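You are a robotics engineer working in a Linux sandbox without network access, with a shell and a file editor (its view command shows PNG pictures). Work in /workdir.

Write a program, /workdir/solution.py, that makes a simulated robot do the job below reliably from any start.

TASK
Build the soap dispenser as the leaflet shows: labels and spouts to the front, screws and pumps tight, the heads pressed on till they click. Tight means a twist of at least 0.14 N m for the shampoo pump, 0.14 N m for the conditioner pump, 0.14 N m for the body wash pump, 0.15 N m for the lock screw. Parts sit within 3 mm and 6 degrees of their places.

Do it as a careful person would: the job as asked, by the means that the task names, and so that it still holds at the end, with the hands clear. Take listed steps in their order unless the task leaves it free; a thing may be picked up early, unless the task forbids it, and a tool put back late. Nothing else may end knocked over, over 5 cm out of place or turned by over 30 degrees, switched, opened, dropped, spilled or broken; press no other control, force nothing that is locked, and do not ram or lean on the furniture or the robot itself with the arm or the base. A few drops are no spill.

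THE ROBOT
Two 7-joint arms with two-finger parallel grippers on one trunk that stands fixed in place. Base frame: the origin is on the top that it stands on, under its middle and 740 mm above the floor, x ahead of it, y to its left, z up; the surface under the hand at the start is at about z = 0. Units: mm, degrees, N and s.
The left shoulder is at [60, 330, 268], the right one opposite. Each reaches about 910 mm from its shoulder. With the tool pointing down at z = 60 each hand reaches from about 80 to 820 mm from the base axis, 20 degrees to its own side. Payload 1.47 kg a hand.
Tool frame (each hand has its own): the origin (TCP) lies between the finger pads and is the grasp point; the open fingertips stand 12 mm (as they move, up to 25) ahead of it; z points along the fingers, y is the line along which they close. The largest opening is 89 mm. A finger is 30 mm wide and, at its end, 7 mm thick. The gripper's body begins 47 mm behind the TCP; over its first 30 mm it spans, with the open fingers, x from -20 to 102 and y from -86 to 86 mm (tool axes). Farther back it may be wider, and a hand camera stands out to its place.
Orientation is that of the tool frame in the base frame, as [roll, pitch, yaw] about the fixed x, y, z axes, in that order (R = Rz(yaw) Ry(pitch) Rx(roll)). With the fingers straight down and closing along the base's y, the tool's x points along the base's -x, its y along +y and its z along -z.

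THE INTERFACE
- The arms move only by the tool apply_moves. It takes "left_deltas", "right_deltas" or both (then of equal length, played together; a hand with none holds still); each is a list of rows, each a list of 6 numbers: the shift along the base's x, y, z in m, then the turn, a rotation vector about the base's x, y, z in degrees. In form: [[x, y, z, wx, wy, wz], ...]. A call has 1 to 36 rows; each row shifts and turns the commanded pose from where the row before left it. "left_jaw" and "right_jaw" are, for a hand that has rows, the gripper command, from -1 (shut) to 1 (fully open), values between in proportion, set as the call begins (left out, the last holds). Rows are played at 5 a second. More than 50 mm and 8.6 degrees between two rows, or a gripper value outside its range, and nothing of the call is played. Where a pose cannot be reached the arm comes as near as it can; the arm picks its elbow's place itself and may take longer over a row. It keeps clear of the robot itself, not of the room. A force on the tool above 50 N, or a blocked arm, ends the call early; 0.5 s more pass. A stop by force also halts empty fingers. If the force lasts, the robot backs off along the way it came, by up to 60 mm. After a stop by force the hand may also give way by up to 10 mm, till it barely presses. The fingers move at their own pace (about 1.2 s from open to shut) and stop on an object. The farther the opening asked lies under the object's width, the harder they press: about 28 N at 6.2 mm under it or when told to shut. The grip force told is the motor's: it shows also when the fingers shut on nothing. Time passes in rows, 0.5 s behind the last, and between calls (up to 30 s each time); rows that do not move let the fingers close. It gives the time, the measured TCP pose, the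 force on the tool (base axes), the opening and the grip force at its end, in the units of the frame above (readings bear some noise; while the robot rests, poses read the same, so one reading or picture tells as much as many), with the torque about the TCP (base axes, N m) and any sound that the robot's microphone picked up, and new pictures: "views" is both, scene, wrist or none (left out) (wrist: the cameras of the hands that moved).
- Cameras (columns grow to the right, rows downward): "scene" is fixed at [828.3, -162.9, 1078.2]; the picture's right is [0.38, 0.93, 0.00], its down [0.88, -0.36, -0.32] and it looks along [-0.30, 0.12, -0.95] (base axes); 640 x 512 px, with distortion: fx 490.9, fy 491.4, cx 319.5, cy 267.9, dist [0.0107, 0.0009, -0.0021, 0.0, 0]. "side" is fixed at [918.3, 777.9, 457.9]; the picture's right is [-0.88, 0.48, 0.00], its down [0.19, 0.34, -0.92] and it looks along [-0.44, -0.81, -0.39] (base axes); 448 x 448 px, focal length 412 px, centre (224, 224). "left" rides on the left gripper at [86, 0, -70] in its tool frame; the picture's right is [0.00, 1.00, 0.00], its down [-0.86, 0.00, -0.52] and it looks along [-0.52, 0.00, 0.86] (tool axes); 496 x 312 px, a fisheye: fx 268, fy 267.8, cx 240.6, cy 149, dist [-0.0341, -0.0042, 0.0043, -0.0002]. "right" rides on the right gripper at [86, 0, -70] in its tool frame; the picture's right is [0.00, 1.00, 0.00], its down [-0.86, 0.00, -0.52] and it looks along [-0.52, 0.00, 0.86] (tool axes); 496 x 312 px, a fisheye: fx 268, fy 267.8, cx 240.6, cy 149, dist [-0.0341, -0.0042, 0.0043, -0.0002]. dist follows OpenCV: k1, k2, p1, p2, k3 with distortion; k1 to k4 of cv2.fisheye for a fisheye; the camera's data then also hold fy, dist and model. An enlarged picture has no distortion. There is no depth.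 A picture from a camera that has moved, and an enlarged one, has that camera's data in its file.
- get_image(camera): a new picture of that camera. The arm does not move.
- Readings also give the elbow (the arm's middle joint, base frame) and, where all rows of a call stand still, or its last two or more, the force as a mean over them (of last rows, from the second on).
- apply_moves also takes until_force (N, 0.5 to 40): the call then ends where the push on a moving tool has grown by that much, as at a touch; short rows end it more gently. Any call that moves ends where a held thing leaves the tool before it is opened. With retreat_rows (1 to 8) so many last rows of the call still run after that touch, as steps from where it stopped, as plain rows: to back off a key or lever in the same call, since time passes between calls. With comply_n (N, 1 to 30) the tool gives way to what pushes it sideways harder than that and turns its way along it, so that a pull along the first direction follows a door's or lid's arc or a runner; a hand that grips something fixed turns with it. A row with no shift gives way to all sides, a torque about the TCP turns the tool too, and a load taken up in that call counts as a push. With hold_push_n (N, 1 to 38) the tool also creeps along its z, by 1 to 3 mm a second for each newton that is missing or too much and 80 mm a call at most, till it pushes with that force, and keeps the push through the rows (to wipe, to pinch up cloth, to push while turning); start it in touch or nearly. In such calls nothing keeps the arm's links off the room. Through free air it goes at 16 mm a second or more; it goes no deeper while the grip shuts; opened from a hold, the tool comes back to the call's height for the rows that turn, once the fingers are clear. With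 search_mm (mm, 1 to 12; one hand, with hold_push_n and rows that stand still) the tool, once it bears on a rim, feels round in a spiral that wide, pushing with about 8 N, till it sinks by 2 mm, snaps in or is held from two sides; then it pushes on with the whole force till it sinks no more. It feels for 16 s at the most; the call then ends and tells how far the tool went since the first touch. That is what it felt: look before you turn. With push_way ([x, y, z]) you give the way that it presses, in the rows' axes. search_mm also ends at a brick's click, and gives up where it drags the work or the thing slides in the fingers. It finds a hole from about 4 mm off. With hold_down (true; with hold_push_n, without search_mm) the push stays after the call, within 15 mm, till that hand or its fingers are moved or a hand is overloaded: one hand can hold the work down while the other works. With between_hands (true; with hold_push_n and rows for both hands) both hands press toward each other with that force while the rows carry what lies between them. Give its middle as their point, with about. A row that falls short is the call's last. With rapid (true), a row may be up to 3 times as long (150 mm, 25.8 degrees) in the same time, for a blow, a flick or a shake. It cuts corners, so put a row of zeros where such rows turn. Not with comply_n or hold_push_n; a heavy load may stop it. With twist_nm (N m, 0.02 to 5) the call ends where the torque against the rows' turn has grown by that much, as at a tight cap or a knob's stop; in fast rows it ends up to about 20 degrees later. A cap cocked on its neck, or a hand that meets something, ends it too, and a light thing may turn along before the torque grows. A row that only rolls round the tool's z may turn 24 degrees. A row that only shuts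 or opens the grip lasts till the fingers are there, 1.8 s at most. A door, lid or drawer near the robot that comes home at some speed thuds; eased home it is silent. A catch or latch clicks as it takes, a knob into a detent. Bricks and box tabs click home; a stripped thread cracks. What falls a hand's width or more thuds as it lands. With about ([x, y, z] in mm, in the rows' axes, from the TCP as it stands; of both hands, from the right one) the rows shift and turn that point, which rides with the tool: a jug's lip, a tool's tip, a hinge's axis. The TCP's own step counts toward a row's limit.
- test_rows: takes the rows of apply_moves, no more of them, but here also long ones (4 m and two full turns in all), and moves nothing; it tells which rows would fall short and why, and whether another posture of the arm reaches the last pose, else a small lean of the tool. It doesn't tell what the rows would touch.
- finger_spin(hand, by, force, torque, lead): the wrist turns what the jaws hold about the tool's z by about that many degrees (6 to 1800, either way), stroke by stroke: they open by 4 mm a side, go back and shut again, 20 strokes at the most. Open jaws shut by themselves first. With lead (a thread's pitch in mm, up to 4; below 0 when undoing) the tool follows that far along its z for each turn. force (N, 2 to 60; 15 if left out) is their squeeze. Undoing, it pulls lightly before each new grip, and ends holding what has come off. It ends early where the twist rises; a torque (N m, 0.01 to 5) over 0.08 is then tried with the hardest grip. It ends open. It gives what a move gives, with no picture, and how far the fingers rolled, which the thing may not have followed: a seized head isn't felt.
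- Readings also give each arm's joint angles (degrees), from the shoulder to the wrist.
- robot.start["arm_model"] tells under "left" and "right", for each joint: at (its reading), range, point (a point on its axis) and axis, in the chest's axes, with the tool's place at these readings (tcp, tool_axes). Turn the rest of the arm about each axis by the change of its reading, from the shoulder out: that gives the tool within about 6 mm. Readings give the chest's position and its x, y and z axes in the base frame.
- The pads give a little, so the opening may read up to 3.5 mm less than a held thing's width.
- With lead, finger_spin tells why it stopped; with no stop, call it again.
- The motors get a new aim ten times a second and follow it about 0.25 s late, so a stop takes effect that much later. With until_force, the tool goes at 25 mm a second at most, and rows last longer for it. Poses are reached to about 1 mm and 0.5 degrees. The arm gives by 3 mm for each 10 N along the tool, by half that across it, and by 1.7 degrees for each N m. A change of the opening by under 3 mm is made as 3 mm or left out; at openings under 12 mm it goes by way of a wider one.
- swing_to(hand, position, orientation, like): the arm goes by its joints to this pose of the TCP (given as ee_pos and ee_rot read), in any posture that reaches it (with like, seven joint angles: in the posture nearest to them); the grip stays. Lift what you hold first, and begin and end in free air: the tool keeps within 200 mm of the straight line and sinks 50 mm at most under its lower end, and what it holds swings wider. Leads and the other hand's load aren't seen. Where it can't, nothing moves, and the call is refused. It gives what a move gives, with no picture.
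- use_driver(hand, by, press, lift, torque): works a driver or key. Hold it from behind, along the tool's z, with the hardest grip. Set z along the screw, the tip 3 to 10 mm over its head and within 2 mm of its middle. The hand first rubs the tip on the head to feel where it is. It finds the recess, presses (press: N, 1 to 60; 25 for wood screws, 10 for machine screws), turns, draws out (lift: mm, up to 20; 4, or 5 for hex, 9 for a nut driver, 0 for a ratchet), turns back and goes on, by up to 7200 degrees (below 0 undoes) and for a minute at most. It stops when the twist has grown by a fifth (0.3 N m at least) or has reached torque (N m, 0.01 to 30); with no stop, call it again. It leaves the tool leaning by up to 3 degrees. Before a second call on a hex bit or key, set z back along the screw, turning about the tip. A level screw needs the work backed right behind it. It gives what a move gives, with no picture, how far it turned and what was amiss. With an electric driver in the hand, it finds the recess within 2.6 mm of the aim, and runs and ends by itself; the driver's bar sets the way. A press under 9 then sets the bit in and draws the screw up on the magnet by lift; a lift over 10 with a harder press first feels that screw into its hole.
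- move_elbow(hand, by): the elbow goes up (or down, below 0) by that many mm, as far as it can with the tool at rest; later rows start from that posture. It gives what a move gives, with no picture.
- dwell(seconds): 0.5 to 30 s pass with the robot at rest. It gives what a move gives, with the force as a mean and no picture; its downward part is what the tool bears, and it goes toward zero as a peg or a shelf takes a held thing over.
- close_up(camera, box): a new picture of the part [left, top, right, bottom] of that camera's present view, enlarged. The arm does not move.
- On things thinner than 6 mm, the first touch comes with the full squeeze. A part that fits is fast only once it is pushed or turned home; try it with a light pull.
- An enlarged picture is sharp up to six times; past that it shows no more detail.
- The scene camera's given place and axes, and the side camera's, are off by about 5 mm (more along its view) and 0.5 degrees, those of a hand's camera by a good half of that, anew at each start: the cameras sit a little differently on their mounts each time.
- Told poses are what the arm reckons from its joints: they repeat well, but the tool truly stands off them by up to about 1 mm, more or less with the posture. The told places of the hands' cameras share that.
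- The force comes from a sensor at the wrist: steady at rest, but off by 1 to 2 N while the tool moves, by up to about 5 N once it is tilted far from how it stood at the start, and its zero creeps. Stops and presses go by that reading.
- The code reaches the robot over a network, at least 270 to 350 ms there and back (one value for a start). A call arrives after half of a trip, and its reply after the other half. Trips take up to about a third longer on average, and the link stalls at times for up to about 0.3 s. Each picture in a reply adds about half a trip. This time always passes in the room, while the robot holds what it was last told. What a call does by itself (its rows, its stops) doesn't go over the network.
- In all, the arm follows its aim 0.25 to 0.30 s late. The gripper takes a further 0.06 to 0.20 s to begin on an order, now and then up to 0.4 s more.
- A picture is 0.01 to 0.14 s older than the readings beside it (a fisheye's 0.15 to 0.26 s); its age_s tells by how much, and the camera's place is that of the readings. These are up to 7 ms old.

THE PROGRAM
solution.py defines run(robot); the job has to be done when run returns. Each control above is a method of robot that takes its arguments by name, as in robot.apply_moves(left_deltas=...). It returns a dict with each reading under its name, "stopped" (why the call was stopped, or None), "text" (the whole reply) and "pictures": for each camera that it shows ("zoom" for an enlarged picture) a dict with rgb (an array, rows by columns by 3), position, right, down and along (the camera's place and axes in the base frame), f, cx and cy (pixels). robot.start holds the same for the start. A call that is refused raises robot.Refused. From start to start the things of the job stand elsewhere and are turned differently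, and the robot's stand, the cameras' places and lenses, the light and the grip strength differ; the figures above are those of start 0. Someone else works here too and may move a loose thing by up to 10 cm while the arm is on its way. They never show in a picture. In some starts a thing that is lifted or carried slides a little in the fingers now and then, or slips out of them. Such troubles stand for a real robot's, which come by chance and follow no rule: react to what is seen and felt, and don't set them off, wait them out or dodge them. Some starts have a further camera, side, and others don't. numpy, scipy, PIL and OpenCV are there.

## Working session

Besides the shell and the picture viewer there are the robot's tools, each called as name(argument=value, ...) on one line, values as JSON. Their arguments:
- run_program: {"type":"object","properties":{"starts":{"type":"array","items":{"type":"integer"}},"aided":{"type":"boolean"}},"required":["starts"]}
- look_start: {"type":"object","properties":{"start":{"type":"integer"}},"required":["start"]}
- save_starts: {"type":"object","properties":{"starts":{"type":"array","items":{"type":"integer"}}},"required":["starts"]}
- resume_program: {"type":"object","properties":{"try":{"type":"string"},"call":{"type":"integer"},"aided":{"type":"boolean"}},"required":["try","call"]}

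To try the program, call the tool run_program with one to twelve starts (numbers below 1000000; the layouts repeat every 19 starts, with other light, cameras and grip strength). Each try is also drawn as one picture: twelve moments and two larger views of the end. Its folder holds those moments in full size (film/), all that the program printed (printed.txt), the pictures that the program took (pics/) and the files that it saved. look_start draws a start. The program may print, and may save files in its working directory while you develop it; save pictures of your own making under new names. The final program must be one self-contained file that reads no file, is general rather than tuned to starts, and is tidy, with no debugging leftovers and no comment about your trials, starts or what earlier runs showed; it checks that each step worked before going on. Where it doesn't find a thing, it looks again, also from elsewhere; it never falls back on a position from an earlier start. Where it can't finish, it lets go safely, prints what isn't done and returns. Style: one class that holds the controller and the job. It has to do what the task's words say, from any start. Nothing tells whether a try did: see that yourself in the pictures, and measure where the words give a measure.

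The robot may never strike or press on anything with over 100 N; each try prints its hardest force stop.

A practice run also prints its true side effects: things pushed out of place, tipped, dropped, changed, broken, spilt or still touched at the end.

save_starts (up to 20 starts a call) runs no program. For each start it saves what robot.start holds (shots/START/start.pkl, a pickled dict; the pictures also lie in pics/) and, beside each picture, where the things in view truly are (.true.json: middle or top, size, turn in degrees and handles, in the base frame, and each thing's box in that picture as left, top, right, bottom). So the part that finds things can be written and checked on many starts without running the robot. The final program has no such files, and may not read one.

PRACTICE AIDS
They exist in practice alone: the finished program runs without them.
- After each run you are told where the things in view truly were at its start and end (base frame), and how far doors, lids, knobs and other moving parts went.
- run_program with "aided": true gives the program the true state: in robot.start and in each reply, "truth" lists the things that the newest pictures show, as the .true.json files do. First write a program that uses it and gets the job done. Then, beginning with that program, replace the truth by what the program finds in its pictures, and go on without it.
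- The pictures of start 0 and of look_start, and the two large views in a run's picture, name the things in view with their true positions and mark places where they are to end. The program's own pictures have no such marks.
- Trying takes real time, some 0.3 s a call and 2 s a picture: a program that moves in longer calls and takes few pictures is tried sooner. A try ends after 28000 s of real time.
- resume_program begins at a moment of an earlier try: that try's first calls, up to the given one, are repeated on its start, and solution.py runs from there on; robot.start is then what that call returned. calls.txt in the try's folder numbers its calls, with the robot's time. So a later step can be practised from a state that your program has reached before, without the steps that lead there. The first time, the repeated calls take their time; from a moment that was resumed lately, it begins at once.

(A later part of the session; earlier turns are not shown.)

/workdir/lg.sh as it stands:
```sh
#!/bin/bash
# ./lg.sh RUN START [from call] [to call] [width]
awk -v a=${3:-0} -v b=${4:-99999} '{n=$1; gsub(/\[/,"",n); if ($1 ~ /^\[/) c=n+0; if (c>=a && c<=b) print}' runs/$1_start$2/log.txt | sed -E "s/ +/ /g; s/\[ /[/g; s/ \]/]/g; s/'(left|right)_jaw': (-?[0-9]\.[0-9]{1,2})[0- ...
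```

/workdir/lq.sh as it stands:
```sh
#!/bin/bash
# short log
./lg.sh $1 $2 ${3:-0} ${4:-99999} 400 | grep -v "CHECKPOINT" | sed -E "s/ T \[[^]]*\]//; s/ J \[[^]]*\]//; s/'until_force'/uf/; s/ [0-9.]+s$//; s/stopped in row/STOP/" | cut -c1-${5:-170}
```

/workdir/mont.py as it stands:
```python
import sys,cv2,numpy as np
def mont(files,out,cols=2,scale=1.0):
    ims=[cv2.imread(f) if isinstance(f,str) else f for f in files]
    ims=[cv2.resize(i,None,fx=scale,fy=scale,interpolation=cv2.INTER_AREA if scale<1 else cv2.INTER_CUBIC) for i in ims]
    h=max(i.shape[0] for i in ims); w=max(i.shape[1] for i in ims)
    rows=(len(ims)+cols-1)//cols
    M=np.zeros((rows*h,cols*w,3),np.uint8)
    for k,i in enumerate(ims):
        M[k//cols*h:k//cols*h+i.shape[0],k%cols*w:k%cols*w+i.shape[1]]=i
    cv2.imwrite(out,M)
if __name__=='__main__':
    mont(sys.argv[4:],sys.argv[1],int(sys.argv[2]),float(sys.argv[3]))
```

```bash
cd /workdir && for s in 38 39 42 43 47; do tail -1 runs/013_start$s/log.txt | cut -c1-60; done; grep -h "^\[\(5\|24\|25\|26\) " runs/013_start43/log.txt | cut -c1-50 | awk 'NR==1||NR==3||NR==8||NR>17' | head -12; ./lq.sh 013 39 0 200 170 | grep -v "^[0-9]* find" | awk '$1>=57 && $1<=72'; echo; ./lq.sh 013 47 0 200 170 | grep -v "^[0-9]* find" | awk '$1>=88'
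```

```text
[33 543] FAILED the yoke there is no way to grip the yoke
[103 1236]     l 11  t390 [329.2 539.9 330.3] y38 l0.1 F [0.
[108 1355]     l 17  t433 [330.3 540.4 330.2] y38 l0.1 F [-0
[159 2329] FAILED the blue head there is no way to grip the 
[128 1866]     l 17  t476 [329.9 540.2 330.4] y38 l0.0 F [-0
[24 291]     r 13  t92 [443.2   5.  189.7] y152 l0
[25 328] find yoke [ 488.84 -330.02   14.     82.5
[25 355] find green flask [ 383.97 -401.89    4.  
[26 442]     r 16 {'right_jaw': -0.685393258426966
57 TRUE shampoo flask [495.0, -60.0, 73.0] 111.0 tilt 1
57 l 3 {'hold_push_n': 7, 'search_mm': 2.5, 'push_way': [0, 0, -1]} t206 [495.7 -59.7 112.9] y-69 l1.0 F [0.3 -0.1 1.3] gap 46.0 27.4 STOP 3 ( {'the left tool went since 
57 TEXT the left tool went since the first touch: [-1.8, 1.2, -5.8] / STOP 3 (left hand): it sank and bears again, or is held from two sides; the commanded pose is now th
57 short orange flask -0.4
58 TRUE shampoo flask [495.0, -61.0, 73.0] 111.0 tilt 0
58 l 3 {jaw 0.25} t208 [495.7 -59.8 112.9] y-69 l0.9 F [0.2 -0.1 0.4] gap 56.4 0.1 
59 l 4 t209 [495.9 -59.6 157.9] y-69 l1.0 F [-0.1 0. 0.3] gap 56.4 0.1 
60 fit6 orange flask [495.75 -60.62 10.15 111.26 0.] d [-0.15 0.91 -0.64 0. 0. 0.23] score 0.90
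60 seated orange flask True [-0.15 0.91 -0.64 0. 0. 0.23]
60 PLAN orange pump left w33 take 0.0 lean 0 wound 5 cost 0.0 
61 l 14 {jaw -0.03} t214 [393.7 302.2 197.7] y-0 l0.0 F [-0.1 0. 0.1] gap 43.2 0.0 
62 fit7 orange pump [394.24 302.45 11. 0. 0.] d [0.96 0.77 0. 0. 0. 0.] score 0.86
63 l 2 t217 [394.5 302.1 179.9] y-0 l0.0 F [-0.1 0.3 0.5] gap 43.2 0.1 
64 l 8 {uf: 6} t219 [393.7 302.4 148.7] y-0 l0.0 F [-0.1 0. 0.3] gap 43.2 0.1 
65 l 4 {uf: 3} t221 [394.4 302.5 145.5] y-0 l0.0 F [-0.2 -0.1 0.3] gap 43.2 0.1 
66 TRUE shampoo pump [394.0, 302.0, 81.0] 88.0 tilt 0
66 l 3 {jaw -1.0} t223 [394.5 302.5 145.6] y-0 l0.0 F [-0.1 -0.1 0.5] gap 32.8 28.0 
67 TRUE shampoo pump [394.0, 302.0, 101.0] 88.0 tilt 0
67 l 4 t224 [394.3 302. 165.9] y-0 l0.0 F [-0.1 -0.1 0.5] gap 32.8 27.4 
68 TRUE shampoo pump [393.0, 302.0, 200.0] 88.0 tilt 0
68 l 9 t227 [393.7 302.3 264.9] y-0 l0.1 F [0.1 0.2 -0.5] gap 32.8 28.0 
69 TRUE shampoo pump [496.0, -61.0, 241.0] 49.0 tilt 0
69 l 15 t231 [496.1 -61.1 306.4] y-39 l0.2 F [-0.1 0.2 -0.1] gap 32.8 28.3 
70 fit8 held orange pump [495.15 -60.88 171.59 -38.91 0.09] d [-1.24 -0.41 -0. -0.07 0.22 0.] score 0.85
70 fit9 stand [493.03 3.66 0.94 111.02 0.] d [-1.17 0.38 0.15 0. 0. -0.01] score 0.84
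71 TRUE shampoo pump [497.0, -61.0, 220.0] 49.0 tilt 0
71 l 3 t238 [497.7 -60.7 285.1] y-39 l0.1 F [0.3 0.2 0.2] gap 32.8 28.0 
72 TRUE shampoo pump [497.0, -61.0, 124.0] 49.0 tilt 0
72 l 21 {uf: 4.0} t243 [497.2 -61. 189.6] y-39 l0.1 F [0.3 -0.2 0.2] gap 32.8 28.0 

88 fit19 blue pump [438.54 290.86 11. 0. 0.] d [-2.59 -1.65 0. 0. 0. 0.] score 0.89
89 l 2 t293 [439. 290.9 179.4] y-0 l0.3 F [-0.3 -0.1 -0.2] gap 43.2 0.1 
90 l 8 {uf: 6} t295 [439. 291.1 148.4] y-0 l0.4 F [-0.7 -0.5 -0.3] gap 43.2 0.1 
91 l 4 {uf: 3} t297 [439.1 291.1 145.2] y-0 l0.4 F [-0.4 -0.2 0.1] gap 43.2 0.0 
92 l 3 {jaw -1.0} t299 [439.2 291.1 145.4] y-0 l0.4 F [-0.4 -0.2 0.2] gap 32.8 28.3 
93 TRUE body wash pump [439.0, 292.0, 101.0] 93.0 tilt 0
93 l 4 t300 [439.3 291.5 165.8] y-0 l0.3 F [-0.4 0.3 -0.7] gap 32.8 27.9 
94 TRUE body wash pump [438.0, 292.0, 200.0] 93.0 tilt 0
94 l 9 t303 [438.2 291.2 265.] y-0 l0.4 F [-0.1 -0.1 -0.4] gap 32.8 27.5 
95 TRUE body wash pump [497.0, 43.0, 243.0] 66.0 tilt 0
95 l 11 t306 [496.9 42.7 307.7] y-27 l0.3 F [-0.4 0.1 -0.4] gap 32.8 28.3 
96 fit20 held blue pump [496.25 42.19 172.6 -27.04 0.67] d [-0.74 -0.65 0.05 -0.27 -0.32 0.] score 0.76
96 fit21 stand [560.12 30.64 1.14 152.8 0.] d [0.56 1.25 -0.86 0. 0. -0.01] score 0.74
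97 TRUE body wash pump [498.0, 41.0, 221.0] 66.0 tilt 0
97 l 3 t312 [497.7 40.7 286.1] y-27 l0.4 F [-0.7 0. 0.1] gap 32.8 27.6 
98 TRUE body wash pump [497.0, 41.0, 125.0] 66.0 tilt 0
98 l 21 {uf: 4.0} t317 [497.2 40.6 189.7] y-27 l0.5 F [-0.5 -0.2 -0.1] gap 32.8 27.3 
99 fit22 held blue pump [495.27 42.06 55.06 -27.19 0.47] d [-1.07 0.09 0.05 0.03 0.49 -0.] score 0.79
99 fit23 blue flask [496.02 41.46 11.14 152.8 0.] d [-0.05 -0.33 0. 0. 0. -0.] score 0.83
100 l 3 t320 [497.4 40.5 190.] y-27 l0.4 F [-0.3 0. -0.2] gap 32.8 27.7 
101 TRUE body wash pump [497.0, 41.0, 100.0] 66.0 tilt 1
101 l 21 {uf: 4.0} t325 [497.5 40.6 165.2] y-27 l0.5 F [-0.7 0.3 0.8] gap 32.8 27.9 STOP 21 
101 short blue pump 2.2
102 TRUE body wash flask [496.0, 40.0, 73.0] 153.0 tilt 1
102 TRUE body wash pump [497.0, 38.0, 101.0] 66.0 tilt 2
102 l 3 {'hold_push_n': 7, 'search_mm': 2.5, 'push_way': [0, 0, -1]} t342 [498. 37.4 165.7] y-27 l0.4 F [0. 1.8 7.2] gap 32.8 27.9 {'the left tool went since the first to
103 TRUE body wash pump [496.0, 39.0, 101.0] 66.0 tilt 3
103 l 5 {uf: 4.0} t344 [497.7 37.5 165.4] y-27 l0.5 F [-0.3 0.1 0.] gap 32.8 28.2 STOP 4 ( 
103 short blue pump 2.4
104 TRUE body wash pump [495.0, 38.0, 101.0] 65.0 tilt 6
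104 l 3 {'hold_push_n': 7, 'search_mm': 2.5, 'push_way': [0, 0, -1]} t362 [497.9 35.7 165.] y-29 l0.8 F [-0.4 2.6 8.2] gap 32.8 28.2 {'the left tool went since the first 
105 TRUE body wash flask [496.0, 40.0, 74.0] 153.0 tilt 2
105 TRUE body wash pump [495.0, 39.0, 101.0] 66.0 tilt 6
105 l 4 {uf: 4.0} t363 [498.3 35.9 165.1] y-28 l0.8 F [-0.6 0.5 1.1] gap 32.8 27.9 STOP 4 ( 
105 short blue pump 2.1
106 TRUE body wash flask [496.0, 39.0, 74.0] 153.0 tilt 2
106 TRUE body wash pump [494.0, 38.0, 101.0] 66.0 tilt 5
106 l 3 {'hold_push_n': 7, 'search_mm': 2.5, 'push_way': [0, 0, -1]} t381 [497.3 35.3 164.9] y-29 l1.1 F [0.3 1.2 5.9] gap 32.8 27.9 {'the left tool went since the first 
107 TRUE body wash pump [495.0, 38.0, 101.0] 67.0 tilt 6
107 l 4 {uf: 4.0} t382 [497.7 35.2 165.] y-28 l1.1 F [-1. 0.3 1.] gap 32.8 27.4 STOP 4 ( 
107 short blue pump 2.0
107 FAILED the blue pump the blue pump does not go into its place
109 TRUE body wash flask [495.0, 40.0, 74.0] 153.0 tilt 1
109 TRUE body wash pump [494.0, 38.0, 126.0] 67.0 tilt 6
109 l 5 t385 [497.5 34.6 190.2] y-28 l1.2 F [-0.5 -0.4 -0.4] gap 32.8 28.1 
110 TRUE body wash flask [496.0, 42.0, 73.0] 153.0 tilt 0
110 TRUE body wash pump [326.0, 538.0, 265.0] 133.0 tilt 6
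110 l 19 t390 [329.7 540.4 329.3] y38 l0.1 F [-0.6 -0.3 -0.4] gap 32.8 27.9 
114 TRUE body wash pump [493.0, 46.0, 242.0] 67.0 tilt 6
114 l 18 t426 [497.2 43.2 305.7] y-27 l0.3 F [-0.9 -0.2 -0.4] gap 32.8 27.9 
115 slid blue pump [-9.44 0.03 1.11 0.01 5.25 -0.01] 0.6048081046488428 0.8130880494111328
115 fit24 held blue pump [485.27 50.11 172.18 -27.12 6.11] d [-9.44 0.03 1.11 0.01 5.25 -0.01] score 0.81
115 fit25 stand [560.09 30.82 1.18 152.96 0.] d [0.45 1.98 1.18 0. 0. 0.17] score 0.74
116 TRUE body wash pump [498.0, 41.0, 221.0] 67.0 tilt 1
116 l 3 t433 [496. 41.6 285.] y-27 l6.5 F [-0.9 0.6 -0.3] gap 32.8 27.4 
117 TRUE body wash pump [499.0, 41.0, 126.0] 67.0 tilt 1
117 l 21 {uf: 4.0} t438 [496.3 41.7 189.7] y-27 l6.5 F [-0.4 0.3 0.] gap 32.8 28.0 
118 TRUE body wash pump [499.0, 41.0, 125.0] 67.0 tilt 1
118 fit26 held blue pump [497.55 41.38 55.23 -27.12 0.33] d [0.25 0.04 0.01 0.05 -0.11 -0.] score 0.81
118 fit27 blue flask [495.54 41.83 11.18 152.96 0.] d [0.54 -0.13 0. 0. 0. -0.] score 0.87
119 TRUE body wash pump [497.0, 41.0, 125.0] 67.0 tilt 0
119 l 3 t441 [494.8 42. 189.4] y-27 l6.2 F [-0.6 -0.4 0.1] gap 32.8 27.1 
120 TRUE body wash pump [497.0, 41.0, 101.0] 67.0 tilt 0
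120 l 21 {uf: 4.0} t446 [495. 42.1 165.] y-27 l6.2 F [-0.7 0.1 0.5] gap 32.8 27.8 STOP 20 
120 short blue pump 2.6
121 TRUE body wash flask [495.0, 42.0, 73.0] 153.0 tilt 1
121 TRUE body wash pump [494.0, 42.0, 100.0] 67.0 tilt 4
121 l 3 {'hold_push_n': 7, 'search_mm': 2.5, 'push_way': [0, 0, -1]} t463 [494.6 41.6 164.2] y-28 l6.5 F [1.2 -0.4 6.5] gap 32.8 28.0 {'the left tool went since the first
122 TRUE body wash flask [496.0, 42.0, 73.0] 153.0 tilt 0
122 TRUE body wash pump [494.0, 42.0, 99.0] 68.0 tilt 4
122 l 4 {uf: 4.0} t465 [495.2 41.8 163.2] y-27 l6.7 F [-0.4 -0.4 -0.6] gap 32.8 27.8 STOP 4 ( 
122 short blue pump 0.8
123 TRUE body wash pump [495.0, 42.0, 100.0] 68.0 tilt 5
123 l 3 {jaw -0.03} t467 [495.4 41.6 163.6] y-27 l6.8 F [-0.7 -0.7 -0.2] gap 42.9 0.0 
124 l 4 t469 [494.9 41.2 208.5] y-27 l6.8 F [-0.7 0. 0.2] gap 42.9 0.1 
125 fit28 blue pump [498.15 40.03 31.68 -27.04 0.] d [3.14 -0.41 3.51 0. 0. 0.] score 0.73
125 seated blue pump True [3.14 -0.41 3.51 0. 0. 0.]
125 FAILED the blue pump the blue pump does not sit in its place
127 l 5 t472 [495.1 41.1 234.4] y-27 l6.8 F [-0.5 0. -0.3] gap 42.9 0.1 
128 l 17 t476 [329.9 540.2 330.4] y38 l0.0 F [-0.7 0.1 -0.1] gap 42.9 0.2 
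```

```bash
cd /workdir && ./lq.sh 013 43 0 200 170 | grep -v "^[0-9]* find" | awk '($1>=44 && $1<=50) || ($1>=143 && $1<=153)' | cut -c1-230;  for s in 38 39 40 41 42 43 46 47 48 52 53 56; do echo "== $s"; ./lq.sh 013 $s | grep "mount\|fit[0-9]* stand\|short\|seated" | sed -E 's/d \[[^]]*\] //; s/ 0\.\]/]/' | cut -c1-110 | awk '/mount/{print;next} /stand/{printf "%s ", $4" "$5" "$6";"} /short/{printf "SHORT(%s) ", $NF}'; echo; done
```

```text
44 l move_elbow {'by': 100} t165 [329.6 540.3 330.3] y38 l0.2 F [-0.1 0.1 0.2] gap 88.8 0.1 
45 l 22 {jaw -0.59} t172 [541.6 253.1 77.3] y266 l0.1 F [-0.2 -0.1 0.] gap 18.1 0.2 
46 fit6 grid [541.23 254.09 4. -94.79 0.] d [-1.77 -0.75 0. 0. 0. -0.33] score 0.90
47 l 3 t174 [541.2 253.9 59.6] y265 l0.4 F [0. 0. 0.2] gap 18.1 0.0 
48 l 5 {uf: 6} t176 [541.1 253.7 44.] y265 l0.4 F [0. 0. 0.1] gap 18.1 0.0 
49 l 5 {uf: 3} t178 [541. 253.7 40.8] y265 l0.3 F [-0.2 0.1 0.] gap 18.1 0.0 
50 l 3 {jaw -1.0} t180 [541.1 253.7 40.9] y265 l0.3 F [-0.1 0. 0.2] gap 8.1 27.6 
143 TRUE body wash pump head [486.0, -77.0, 202.0] -83.0 tilt 0
143 l 27 t560 [501.9 -75.1 221.2] y201 l9.7 F [0.1 0.3 -0.4] gap 21.5 27.8 
144 fit31 held blue head [504.97 -73.78 192.33 -173.16 0.26] d [-0.3 -0.11 0.05 -0.07 0.28 0.4] score 0.70
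144 fit32 stand [478.16 -13.18 -0.1 -83.62 0.] d [-0.5 0.64 -0.43 0. 0. 0.11] score 0.74
145 TRUE body wash pump head [486.0, -77.0, 181.0] -84.0 tilt 1
145 l 3 t568 [501. -75.2 200.4] y201 l9.9 F [-0.1 0.1 -0.1] gap 21.5 27.6 
146 TRUE body wash pump head [486.0, -76.0, 171.0] -84.0 tilt 1
146 l 3 {uf: 4.0} t570 [501. -74.5 190.7] y201 l9.9 F [-0.2 0. -0.3] gap 21.5 27.9 
147 fit33 held blue head [504.28 -73. 161.69 -173.63 0.39] d [-0. -0.05 0.04 -0.07 0.15 0.03] score 0.75
147 fit34 blue pump [504.46 -72.97 18.4 -83.62 0.] d [-0.73 0.02 0. 0. 0. -0.] score 0.88
148 l 3 t573 [500.9 -74.5 190.8] y201 l9.7 F [-0.1 -0.1 -0.4] gap 21.5 28.1 
149 TRUE body wash flask [505.0, -74.0, 73.0] -82.0 tilt 0
149 TRUE body wash pump [505.0, -74.0, 88.0] 29.0 tilt 0
149 TRUE body wash pump head [486.0, -77.0, 166.0] -84.0 tilt 0
149 l 12 {uf: 4.0} t575 [501.2 -75.3 185.4] y201 l9.7 F [-0.1 0. 0.5] gap 21.5 28.2 STOP 7 ( 
149 head touch 9.4
150 TRUE body wash flask [506.0, -74.0, 73.0] -83.0 tilt 0
150 TRUE body wash pump [506.0, -74.0, 87.0] 28.0 tilt 0
150 l 3 {'hold_push_n': 30, 'search_mm': 2.5, 'push_way': [0, 0, -1]} t592 [501.3 -75.5 185.3] y199 l9.8 F [-0.1 -0.2 7.3] gap 21.5 27.8 {'the left tool went since the fi
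150 head pressed 9.3 None
151 TRUE shampoo flask [405.0, -234.0, 67.0] 83.0 tilt 0
151 TRUE body wash flask [505.0, -73.0, 73.0] -83.0 tilt 0
151 TRUE body wash pump [505.0, -73.0, 88.0] 28.0 tilt 0
151 TRUE body wash pump head [396.0, -176.0, 11.0] -56.0 tilt 4
151 l 3 {jaw -0.28} t594 [501.3 -75.4 185.4] y199 l9.8 F [0. 0.2 -0.3] gap 31.4 0.0 
152 l 4 t596 [499.9 -74. 224.6] y201 l9.6 F [0. -0.1 0.] gap 31.4 0.1 
153 fit35 blue head [504.3 -70.13 151.23 -175.39 0.] d [-0.16 -2.84 3.83 0. 0. -1.77] score 0.36
153 seated blue head False [0. 0. 0. 0. 0. 0.]
153 FAILED the blue head the blue head does not sit in its place
== 38
7 mount scene [0. 0.58 4.55 0.45 0.34 -0.1] stan[0.91]
16 mount left [1.65 -0.75 9.78 -0.06 0.17 0.03] stan[0.72 0.82 0.77 0.91]
27 mount right [0.39 1.29 -2.56 -0.1 -0.29 -0.2] stan[0.87 0.87 0.9 0.82]

== 39
5 mount scene [-0. 0.05 0.74 0.1 0.4 -0.06] stan[0.89]
14 mount left [-0.79 -1. 4.4 -0. -0.22 0.15] stan[0.71 0.84 0.69 0.93]
25 mount right [1.42 -1.19 -2.81 -0.06 0.13 -0.07] stan[0.8 0.85 0.86 0.78]
[0.77 0.28 0.79; [-0.45 -0.51 0.; SHORT(5.6) SHORT(-0.4) [-1.17 0.38 0.15; SHORT(2.8) SHORT(3.2) SHORT(2.4) SHORT(1.7) 
== 40
5 mount scene [-0. 0.22 2.45 -0.03 -0.12 0.02] stan[0.9]
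13 mount left [3.09 1.45 2.27 0.1 -0.01] stan[0.85 0.84 0.9 0.79]
22 mount right [1.8 1.18 -1.15 0.22 -0.11 -0.14] stan[0.85 0.84 0.67 0.7]

== 41
6 mount scene [0. 0.64 3.93 -0.13 0.55 -0.2] stan[0.84]
14 mount left [0.58 0.33 -3.39 -0.13 0.09 0.07] stan[0.8 0.75 0.79 0.66]
25 mount right [-2.07 -0.61 -4.07 -0.41 -0.31 -0.38] stan[0.47 0.39 0.48 0.5]
31 mount scene [0. 0.72 4.44 -0.13 0.55 -0.2] stan[0.85]
41 mount left [0.44 -0.14 -3.1 -0.19 0.1 0.06] stan[0.8 0.74 0.78 0.69]
53 mount right [-3.83 1.62 -3.67 -0.1 -0.07 -0.09] stan[0.78 0.79 0.7 0.75]

== 42
5 mount scene [-0. -0.08 -1.44 -0.57 0.23 -0.03] stan[0.87]
13 mount left [2.49 0.3 -2.48 -0.18 -0.03 -0.12] stan[0.87 0.84 0.88 0.8]
24 mount right [-2.04 1.38 -2.37 0.09 0.05 0.02] stan[0.86 0.88 0.69 0.77]
[-0.21 -0.26 0.78; [0.62 -0.03 0.; SHORT(4.4) SHORT(-1.6) [0.34 0.33 -0.96; SHORT(-0.4) [-0.17 0.05 -0.09; [0.33 -0.31 -0.23; [1.14 0.19 -0.38; 
== 43
7 mount scene [-0. 0.11 0.82 -0.25 0.16 -0.05] stan[0.86]
15 mount left [1.47 -1.99 -0.48 -0.28 -0.03 -0.05] stan[0.82 0.86 0.77 0.87]
25 mount right [-1.84 0.64 6.66 0.02 0.22 0.2] stan[0.83 0.75 0.8 0.83]
[-0.17 0.26 -0.48; [0.12 0.27 0.; SHORT(0.3) [-1.12 0.45 -0.5; [-0.12 0.03 0.; SHORT(0.2) [1.49 -0.21 1.09; [-0.28 -0.05 0.; SHORT(8.3) SHORT(-0.1) [-0.64 0.87 0.61; SHORT(2.8) SHORT(2.1) SHORT(1.7) [-0.59 -1.18 -1.06; [0.02 0.06 0.18; [-0.5 0.64 -0.43; 
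== 46
5 mount scene [-0. -2.05 -10.01 -0.25 0.09 -0.04] stan[0.79]
13 mount left [-1.21 -2.21 2.58 0.42 -0.21 0.02] stan[0.69 0.81 0.84 0.83]
23 mount right [3.81 1.89 0.14 -0.06 0.14 -0.1] stan[0.84 0.89 0.75 0.81]
[-0.03 -0.2 -0.39; [0.11 0.66 0.; SHORT(-0.3) [1.16 -1.34 -0.23; [0.41 0.27 0.; SHORT(9.5) SHORT(0.1) 
== 47
6 mount scene [-0. 0.05 0.25 0.47 0.45 -0.2] stan[0.81]
14 mount left [0.17 -0.18 0.81 0.06 -0.07 -0.] stan[0.71 0.78 0.82 0.85]
25 mount right [-0.72 -0.05 0.45 0.06 -0.12 -0.07] stan[0.69 0.78 0.64 0.81]
[0.26 -0.4 0.57; [-0.16 0.48 0.; SHORT(-1.1) [0.1 0.53 -0.41; [0.6 0.34 0.; SHORT(10.2) SHORT(0.3) [-1.1 -0.59 1.85; [-0.09 0.25 0.; SHORT(3.2) SHORT(-0.5) [0.56 1.25 -0.86; SHORT(2.2) SHORT(2.4) SHORT(2.1) SHORT(2.0) [0.45 1.98 1.18; SHORT(2.6) SHORT(0.8) 
== 48
6 mount scene [0. 1.11 5.97 0.09 -0.25 0.11] stan[0.82]
15 mount left [0.03 0.29 2.02 0.02 -0.11 -0.2] stan[0.84 0.85 0.73 0.8]
25 mount right [-0.51 -2.7 0.11 0.04 0.25 0.18] stan[0.9 0.79 0.85 0.87]

== 52
8 mount scene [0. 0.58 4.81 -0.35 0.1 -0.03] stan[0.83]
16 mount left [1.7 -1.33 -5.03 0.02 0.09 0.09] stan[0.77 0.81 0.85 0.77]
25 mount right [2.15 2.74 1.32 -0. -0.01 -0.03] stan[0.85 0.9 0.77 0.76]
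[0.02 0.43 -0.15; [-0.42 0.23 0.; SHORT(0.2) [0.64 -0.68 -0.73; [-0.03 -0.1 0.; SHORT(1.3) 
== 53
7 mount scene [0. 0.41 2.15 -0.28 0.33 -0.14] stan[0.78]
16 mount left [2.64 -0.47 4.28 0.32 0.07 0.17] stan[0.74 0.77 0.88 0.86]
25 mount right [5.21 0.28 0.73 -0.03 0.04 -0.16] stan[0.81 0.88 0.74 0.88]

== 56
7 mount scene [-0. 0.09 0.91 0.02 -0.14 0.03] stan[0.91]
16 mount left [-1.18 -2.34 -0.13 0.14 0.32 -0.16] stan[0.78 0.89 0.83 0.74]
25 mount right [-0.94 0.72 -1.26 0.02 -0.1 -0.02] stan[0.82 0.82 0.76 0.66]
```

```bash
cd /workdir && for s in 39 42 43 47 46 52; do echo "== $s"; ./lg.sh 013 $s 0 999 400 | grep -B7 -A6 "short .* [2-9]\.\|short .* 1[0-9]\." | grep -v "pump\|TEXT" | grep "fit\|TRUE\| 'until_force\|hold_push\|short" | sed -E "s/ T \[[^]]*\]//; s/ J \[[^]]*\].*//; s/\{.*\} t[0-9]+//; s/gap.*//" | cut -c1-120 | head -13; done
```

```text
== 39
54 fit4 held orange flask [496.05 -60.19 24.4 110.83 0.34] d [-0. 0.05 -0. 0.01 -0. -0.04] score 0.81
54 fit5 stand [492.97 4.89 0.79 111.03 0.] d [-0.45 -0.51 0. 0. 0. -0.07] score 0.85
55 TRUE shampoo flask [496.0, -60.0, 87.0] 111.0 tilt 1
56 TRUE shampoo flask [497.0, -60.0, 79.0] 111.0 tilt 0
56 short orange flask 5.6
57 TRUE shampoo flask [495.0, -60.0, 73.0] 111.0 tilt 1
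57 l 3  [495.7 -59.7 112.9] y-69 l1.0 F [0.3 -0.1 1.3] 
57 short orange flask -0.4
58 TRUE shampoo flask [495.0, -61.0, 73.0] 111.0 tilt 0
73 fit11 orange flask [496.24 -61.39 10.94 111.02 0.] d [0.12 0.34 0. 0. 0. -0.] score 0.86
76 TRUE shampoo flask [496.0, -61.0, 73.0] 112.0 tilt 0
76 l 3  [498.3 -63.1 165.4] y-38 l0.6 F [0.4 2.1 6.3] 
77 TRUE shampoo flask [495.0, -61.0, 73.0] 111.0 tilt 1
== 42
38 TRUE shampoo flask [396.0, 19.0, 89.0] 22.0 tilt 0
38 fit4 held orange flask [393.75 18.37 24.85 21.42 0.42] d [-0.47 0.15 -0.04 0.09 0.17 -0.12] score 0.78
38 fit5 stand [459.59 22.83 0.78 21.72 0.] d [0.62 -0.03 0. 0. 0. -0.03] score 0.87
40 TRUE shampoo flask [395.0, 19.0, 79.0] 22.0 tilt 1
40 short orange flask 4.4
41 TRUE shampoo flask [395.0, 19.0, 73.0] 23.0 tilt 0
41 r 3  [394.3 18.9 96.8] y23 l0.8 F [-0.2 0. 0.6] 
41 short orange flask -1.6
== 43
89 TRUE body wash flask [505.0, -74.0, 88.0] -83.0 tilt 1
89 fit17 held blue flask [504.68 -74.07 25.09 -83.57 0.16] d [0.17 -0.2 0.01 -0.1 -0.08 -0.04] score 0.82
89 fit18 stand [477.97 -14.92 0.59 -83.48 0.] d [-0.28 -0.05 0. 0. 0. -0.13] score 0.80
90 TRUE body wash flask [506.0, -74.0, 87.0] -83.0 tilt 1
91 TRUE body wash flask [506.0, -73.0, 81.0] -83.0 tilt 1
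91 short blue flask 8.3
92 TRUE body wash flask [504.0, -74.0, 73.0] -84.0 tilt 0
92 r 3  [504.7 -74.4 96.7] y96 l0.9 F [0.2 -0.7 1.1] 
92 short blue flask -0.1
93 TRUE body wash flask [505.0, -74.0, 73.0] -84.0 tilt 0
110 fit24 blue flask [504.52 -74.52 11.2 -83.53 0.] d [0.85 -1.2 0. 0. 0. -0.] score 0.87
113 l 3  [506.8 -75.5 165.1] y-54 l0.6 F [0.5 0.7 4.9] 
115 l 3  [506.3 -77.1 164.9] y-55 l1.1 F [0.6 0.6 6.3] 
== 47
56 fit9 held grid [576.2 62.19 28.46 -27.17 0.25] d [-0.27 -0.09 -0. -0.01 -0. -0.02] score 0.94
56 fit10 stand [559.98 31.73 0.16 153.03 0.] d [0.6 0.34 0. 0. 0. 0.2] score 0.83
57 TRUE drip grid [576.0, 61.0, 39.0] 153.0 tilt 0
58 TRUE drip grid [576.0, 61.0, 35.0] 153.0 tilt 1
58 short grid 10.2
59 TRUE drip grid [577.0, 63.0, 26.0] 153.0 tilt 0
59 TRUE drip pan [576.0, 63.0, 17.0] -27.0 tilt 0
59 l 3  [576.5 63.3 51.3] y-27 l0.1 F [-0.6 -0.3 0.3] 
59 short grid 0.3
60 TRUE drip pan [576.0, 62.0, 17.0] -27.0 tilt 0
77 fit16 held blue flask [496.89 42.59 25.97 152.52 0.1] d [0.17 -0.11 -0.01 -0.12 -0.1 -0.05] score 0.75
77 fit17 stand [561.18 31.49 2.01 152.81 0.] d [-0.09 0.25 0. 0. 0. 0.12] score 0.69
78 TRUE body wash flask [498.0, 41.0, 89.0] 153.0 tilt 0
== 46
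53 TRUE drip grid [504.0, 82.0, 39.0] 145.0 tilt 0
54 fit9 held grid [504.05 83.85 27.74 -35.05 0.21] d [-0.09 -0.1 -0.02 -0.02 -0.04 -0.06] score 0.94
54 fit10 stand [483.97 55.92 -0.62 144.91 0.] d [0.41 0.27 0. 0. 0. 0.04] score 0.83
56 TRUE drip grid [504.0, 83.0, 34.0] 145.0 tilt 1
56 short grid 9.5
57 TRUE drip grid [503.0, 83.0, 25.0] 144.0 tilt 0
57 TRUE drip pan [503.0, 83.0, 17.0] -36.0 tilt 0
57 l 3  [503.1 84.5 50.3] y-36 l0.4 F [0.3 -3.6 6.9] 
57 short grid 0.1
58 TRUE drip grid [503.0, 83.0, 26.0] 144.0 tilt 0
== 52
```

```bash
cd /workdir && for a in "42 34 41" "43 85 92" "47 73 81" "39 50 57"; do echo "== $a"; ./lg.sh 013 $a 400 | grep -v "TEXT" | sed -E "s/ T \[[^]]*\]//; s/ J \[[^]]*\].*//; s/\{.*\} t[0-9]+//; s/gap.*//; s/score.*//" | cut -c1-120 ; done
```

```text
== 42 34 41
34 TRUE shampoo flask [395.0, 18.0, 118.0] 22.0 tilt 0
34 r 16 t148 [394.9 18.2 142.] y22 l0.2 F [-0.4 0.2 -0.5] 
35 fit2 held orange flask [392.61 17.97 54.18 21.55 0.6] d [-1.66 0.11 -0.02 0.08 0.52 -0.16] 
35 fit3 stand [459. 22.63 0.78 21.75 0.] d [-0.21 -0.26 0.78 0. 0. 0.04] 
36 TRUE shampoo flask [395.0, 19.0, 98.0] 22.0 tilt 0
36 r 3 t154 [395.3 18.3 122.] y22 l0.5 F [-0.2 0.1 -0.2] 
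37 TRUE shampoo flask [395.0, 19.0, 89.0] 22.0 tilt 0
37 r 3  [395.3 18.2 112.6] y22 l0.5 F [-0.2 0.1 -0.3] 
38 TRUE shampoo flask [396.0, 19.0, 89.0] 22.0 tilt 0
38 fit4 held orange flask [393.75 18.37 24.85 21.42 0.42] d [-0.47 0.15 -0.04 0.09 0.17 -0.12] 
38 fit5 stand [459.59 22.83 0.78 21.72 0.] d [0.62 -0.03 0. 0. 0. -0.03] 
39 r 3 t158 [396.3 19.2 112.3] y22 l0.7 F [-0.1 0.1 -0.4] 
40 TRUE shampoo flask [395.0, 19.0, 79.0] 22.0 tilt 1
40 r 12  [395. 18.3 102.8] y22 l0.8 F [-0.9 0.1 0.7] 
40 short orange flask 4.4
41 TRUE shampoo flask [395.0, 19.0, 73.0] 23.0 tilt 0
41 r 3  [394.3 18.9 96.8] y23 l0.8 F [-0.2 0. 0.6] 
41 short orange flask -1.6
== 43 85 92
85 TRUE body wash flask [504.0, -73.0, 117.0] -84.0 tilt 0
85 r 31 t291 [504.4 -73.1 140.8] y96 l0.1 F [0.1 0. -0.3] 
86 slid blue flask [1.26 -0.09 1.33 0.09 -1.24 -0.02] 0.7305277271890173 0.8295723314490169
86 fit15 held blue flask [504.09 -74.83 54.79 -83.87 1.24] d [1.26 -0.09 1.33 0.09 -1.24 -0.02] 
86 fit16 stand [478.05 -15.2 0.59 -83.35 0.] d [1.49 -0.21 1.09 0. 0. 0.37] 
87 TRUE body wash flask [506.0, -73.0, 97.0] -83.0 tilt 1
87 r 3 t296 [505.7 -74.2 120.8] y97 l1.5 F [-0.1 -0.2 0.1] 
88 TRUE body wash flask [505.0, -74.0, 87.0] -83.0 tilt 1
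88 r 3  [505.4 -74.3 111.2] y96 l1.5 F [-0.2 -0.3 -0.2] 
89 TRUE body wash flask [505.0, -74.0, 88.0] -83.0 tilt 1
89 fit17 held blue flask [504.68 -74.07 25.09 -83.57 0.16] d [0.17 -0.2 0.01 -0.1 -0.08 -0.04] 
89 fit18 stand [477.97 -14.92 0.59 -83.48 0.] d [-0.28 -0.05 0. 0. 0. -0.13] 
90 TRUE body wash flask [506.0, -74.0, 87.0] -83.0 tilt 1
90 r 3 t300 [506.5 -74.3 111.] y96 l1.5 F [0.1 -0.3 -0.2] 
91 TRUE body wash flask [506.0, -73.0, 81.0] -83.0 tilt 1
91 r 13  [506. -74.5 105.1] y96 l1.5 F [-0.1 -0.1 -0.3] 
91 short blue flask 8.3
92 TRUE body wash flask [504.0, -74.0, 73.0] -84.0 tilt 0
92 r 3  [504.7 -74.4 96.7] y96 l0.9 F [0.2 -0.7 1.1] 
92 short blue flask -0.1
== 47 73 81
73 TRUE body wash flask [496.0, 41.0, 118.0] 153.0 tilt 0
73 r 16 t244 [495.4 41.4 142.2] y-27 l0.2 F [-0.3 -0.2 -0.4] 
74 fit14 held blue flask [495.04 42.65 54.64 153.08 0.41] d [0.74 -0.22 -0. -0.2 0.12 0.07] 
74 fit15 stand [561.22 31.76 2.01 152.69 0.] d [-1.1 -0.59 1.85 0. 0. -0.34] 
75 TRUE body wash flask [498.0, 42.0, 100.0] 153.0 tilt 0
75 r 3 t249 [498.3 41.9 123.9] y-27 l0.3 F [-0.7 0.4 -0.2] 
76 TRUE body wash flask [498.0, 41.0, 90.0] 153.0 tilt 0
76 r 3  [497.9 41.5 113.] y-27 l0.3 F [-0.6 -0.1 -0.4] 
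77 fit16 held blue flask [496.89 42.59 25.97 152.52 0.1] d [0.17 -0.11 -0.01 -0.12 -0.1 -0.05] 
77 fit17 stand [561.18 31.49 2.01 152.81 0.] d [-0.09 0.25 0. 0. 0. 0.12] 
78 TRUE body wash flask [498.0, 41.0, 89.0] 153.0 tilt 0
78 r 3 t253 [497.9 41.6 112.9] y-27 l0.3 F [-0.4 0.2 0.1] 
79 TRUE body wash flask [497.0, 42.0, 79.0] 153.0 tilt 0
79 r 12  [497.3 41.7 102.8] y-27 l0.3 F [-0.8 0.1 0.8] 
79 short blue flask 3.2
80 TRUE body wash flask [497.0, 41.0, 75.0] 153.0 tilt 1
80 r 3  [496.5 40.1 99.1] y-28 l0.6 F [0.5 5.5 1.7] 
80 short blue flask -0.5
81 TRUE body wash flask [496.0, 42.0, 73.0] 153.0 tilt 0
81 r 3  [496.5 40.1 98.7] y-28 l0.7 F [-0.3 0. 0.3] 
== 39 50 57
50 TRUE shampoo flask [496.0, -60.0, 103.0] 112.0 tilt 0
50 l 12 t188 [496.5 -60.3 142.1] y-68 l0.2 F [-0.5 0.1 -0.2] 
51 slid orange flask [0.36 0.02 -14.95 -0.01 -0.33 0.01] 0.6216187825598019 0.7887523448304092
51 fit2 held orange flask [496.05 -58.88 39.75 111.89 0.37] d [0.42 0.06 -2.95 -0.01 -0.33 0.01] 
51 fit3 stand [492.33 5.13 0.79 111.1 0.] d [0.77 0.28 0.79 0. 0. -0.62] 
52 TRUE shampoo flask [496.0, -61.0, 97.0] 111.0 tilt 0
52 l 4 t194 [496.7 -61.4 136.5] y-69 l0.3 F [-0.1 -0.1 -0.3] 
53 TRUE shampoo flask [496.0, -61.0, 87.0] 111.0 tilt 0
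53 l 3  [496.6 -61.3 126.4] y-69 l0.3 F [-0.2 -0.1 0.1] 
54 fit4 held orange flask [496.05 -60.19 24.4 110.83 0.34] d [-0. 0.05 -0. 0.01 -0. -0.04] 
54 fit5 stand [492.97 4.89 0.79 111.03 0.] d [-0.45 -0.51 0. 0. 0. -0.07] 
55 TRUE shampoo flask [496.0, -60.0, 87.0] 111.0 tilt 1
55 l 3 t198 [497. -60.2 126.6] y-69 l0.8 F [-0.1 0.1 -0.1] 
56 TRUE shampoo flask [497.0, -60.0, 79.0] 111.0 tilt 0
56 l 12  [497.3 -60.3 118.9] y-69 l0.7 F [-0.1 0.2 0.8] 
56 short orange flask 5.6
57 TRUE shampoo flask [495.0, -60.0, 73.0] 111.0 tilt 1
57 l 3  [495.7 -59.7 112.9] y-69 l1.0 F [0.3 -0.1 1.3] 
57 short orange flask -0.4
```

```bash
cd /workdir && ./lg.sh 013 43 107 133 400 | sed -E "s/ J \[[^]]*\].*//; s/\{.*\} t([0-9]+)/t\1/; s/gap.*//; s/score.*//; s/body wash//" | grep -v " l [0-9]* t[0-9]* .*F \[-\?0\.[0-9]* -\?0\.[0-9]* -\?0\.[0-9]*\]" | cut -c1-130; ./lg.sh 013 43 50 53 400 | sed -E "s/ J \[[^]]*\]//" | cut -c1-200
```

```text
107 fit21 held blue pump [504.41 -73.18 171.05 -53.3 0.25] d [-0.39 0.28 -0.03 0.22 0.22 -0.] 
107 fit22 stand [478.76 -14.19 1.2 -83.53 0.] d [-0.64 0.87 0.61 0. 0. -0.05] 
108 TRUE  pump [506.0, -74.0, 221.0] 32.0 tilt 0
109 TRUE  pump [506.0, -74.0, 123.0] 32.0 tilt 0
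110 fit23 held blue pump [505.21 -73.55 53.22 -53.78 0.25] d [-0.01 0.08 -0.01 0.03 0.01 -0.] 
110 fit24 blue flask [504.52 -74.52 11.2 -83.53 0.] d [0.85 -1.2 0. 0. 0. -0.] 
111 TRUE  pump [505.0, -75.0, 122.0] 32.0 tilt 0
112 TRUE  pump [506.0, -75.0, 101.0] 32.0 tilt 0
112 short blue pump 2.8
113 TRUE  pump [505.0, -73.0, 100.0] 31.0 tilt 6
113 l 3 t379 [506.8 -75.5 165.1] y-54 l0.6 F [0.5 0.7 4.9] T [-0.05 -0.1 0.] 
114 short blue pump 2.1
115 TRUE  pump [504.0, -74.0, 100.0] 28.0 tilt 6
115 l 3 t398 [506.3 -77.1 164.9] y-55 l1.1 F [0.6 0.6 6.3] T [-0.11 -0.09 0.01] 
116 TRUE  flask [505.0, -75.0, 73.0] -83.0 tilt 1
116 TRUE  pump [505.0, -74.0, 100.0] 29.0 tilt 7
116 l 4 t400 [507. -78. 164.9] y-54 l0.8 F [-0.2 0.4 1.1] T [0.01 -0.01 0.] 
116 short blue pump 1.7
117 TRUE  flask [505.0, -74.0, 73.0] -83.0 tilt 0
117 TRUE  pump [505.0, -73.0, 100.0] 27.0 tilt 6
119 fit25 blue pump [505.52 -75.56 29.03 -53.53 0.] d [1.43 0.18 0.83 0. 0. -0.] 
119 seated blue pump True [1.43 0.18 0.83 0. 0. -0.]
121 fit26 stand [477.52 -13.73 0.15 -83.71 0.] d [-0.59 -1.18 -1.06 0. 0. -0.19] 
122 fit27 blue pump [503.52 -74.65 26.61 -42.49 0.] d [0.66 -0.07 -0.54 0. 0. 0.] 
125 TRUE  pump [505.0, -74.0, 91.0] 29.0 tilt 0
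125 l finger_spin t481 [504.8 -71.8 155.1] y137 l1.2 F [-0.1 0.2 -0.1] T [-0.04 -0.01 -0.01] 
125 TEXT fingers rolled: 1080.0 / strokes: 7
129 fit28 stand [477.58 -13.75 0.33 -83.73 0.] d [0.02 0.06 0.18 0. 0. -0.02] 
130 fit29 blue pump [503.82 -74.31 21.01 -42.32 0.] d [-0.05 0.44 0.64 0. 0. 0.] 
133 TRUE  flask [505.0, -73.0, 73.0] -82.0 tilt 0
133 TRUE drip grid [445.0, -18.0, 26.0] 97.0 tilt 0
133 TRUE  pump [505.0, -73.0, 88.0] 30.0 tilt 0
133 l finger_spin t536 [505.4 -73.6 153.3] y-58 l0.5 F [-0.2 0.2 0.] T [-0.04 -0.02 -0.01] 
133 TEXT fingers rolled: 368.0 / strokes: 5 / stopped: the twist at the wrist rose to the torque asked for
50 l 3 {jaw -1.0} t180 [541.1 253.7 40.9] y265 l0.3 F [-0.1 0. 0.2] T [0.01 -0.04 0.02] gap 8.1 27.6 
51 l 4 t182 [541.9 253.8 61.7] y265 l0.4 F [-0.1 0. -0.1] T [-0.01 -0.02 0.] gap 1.5 1.3 
51 FAILED the drip grid the grid slipped out of the fingers
53 l 5 t183 [541.7 253.8 61.2] y265 l0.4 F [-0.2 0.1 -0.1] T [-0.02 -0.02 0.] gap 0.0 21.1 stopped in row 1 ( 
53 TEXT stopped in row 1 (left hand): the held thing left the tool; the commanded pose is now the measured one
```

```bash
cd /workdir && python3 mont.py /tmp/m.png 4 0.75 runs/013_start42/fit00{0,1,2,4}.jpg runs/013_start47/fit0{19,20,22,23}.jpg runs/013_start43/fit0{30,31,33,34}.jpg && echo ok
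```

```text
ok
```

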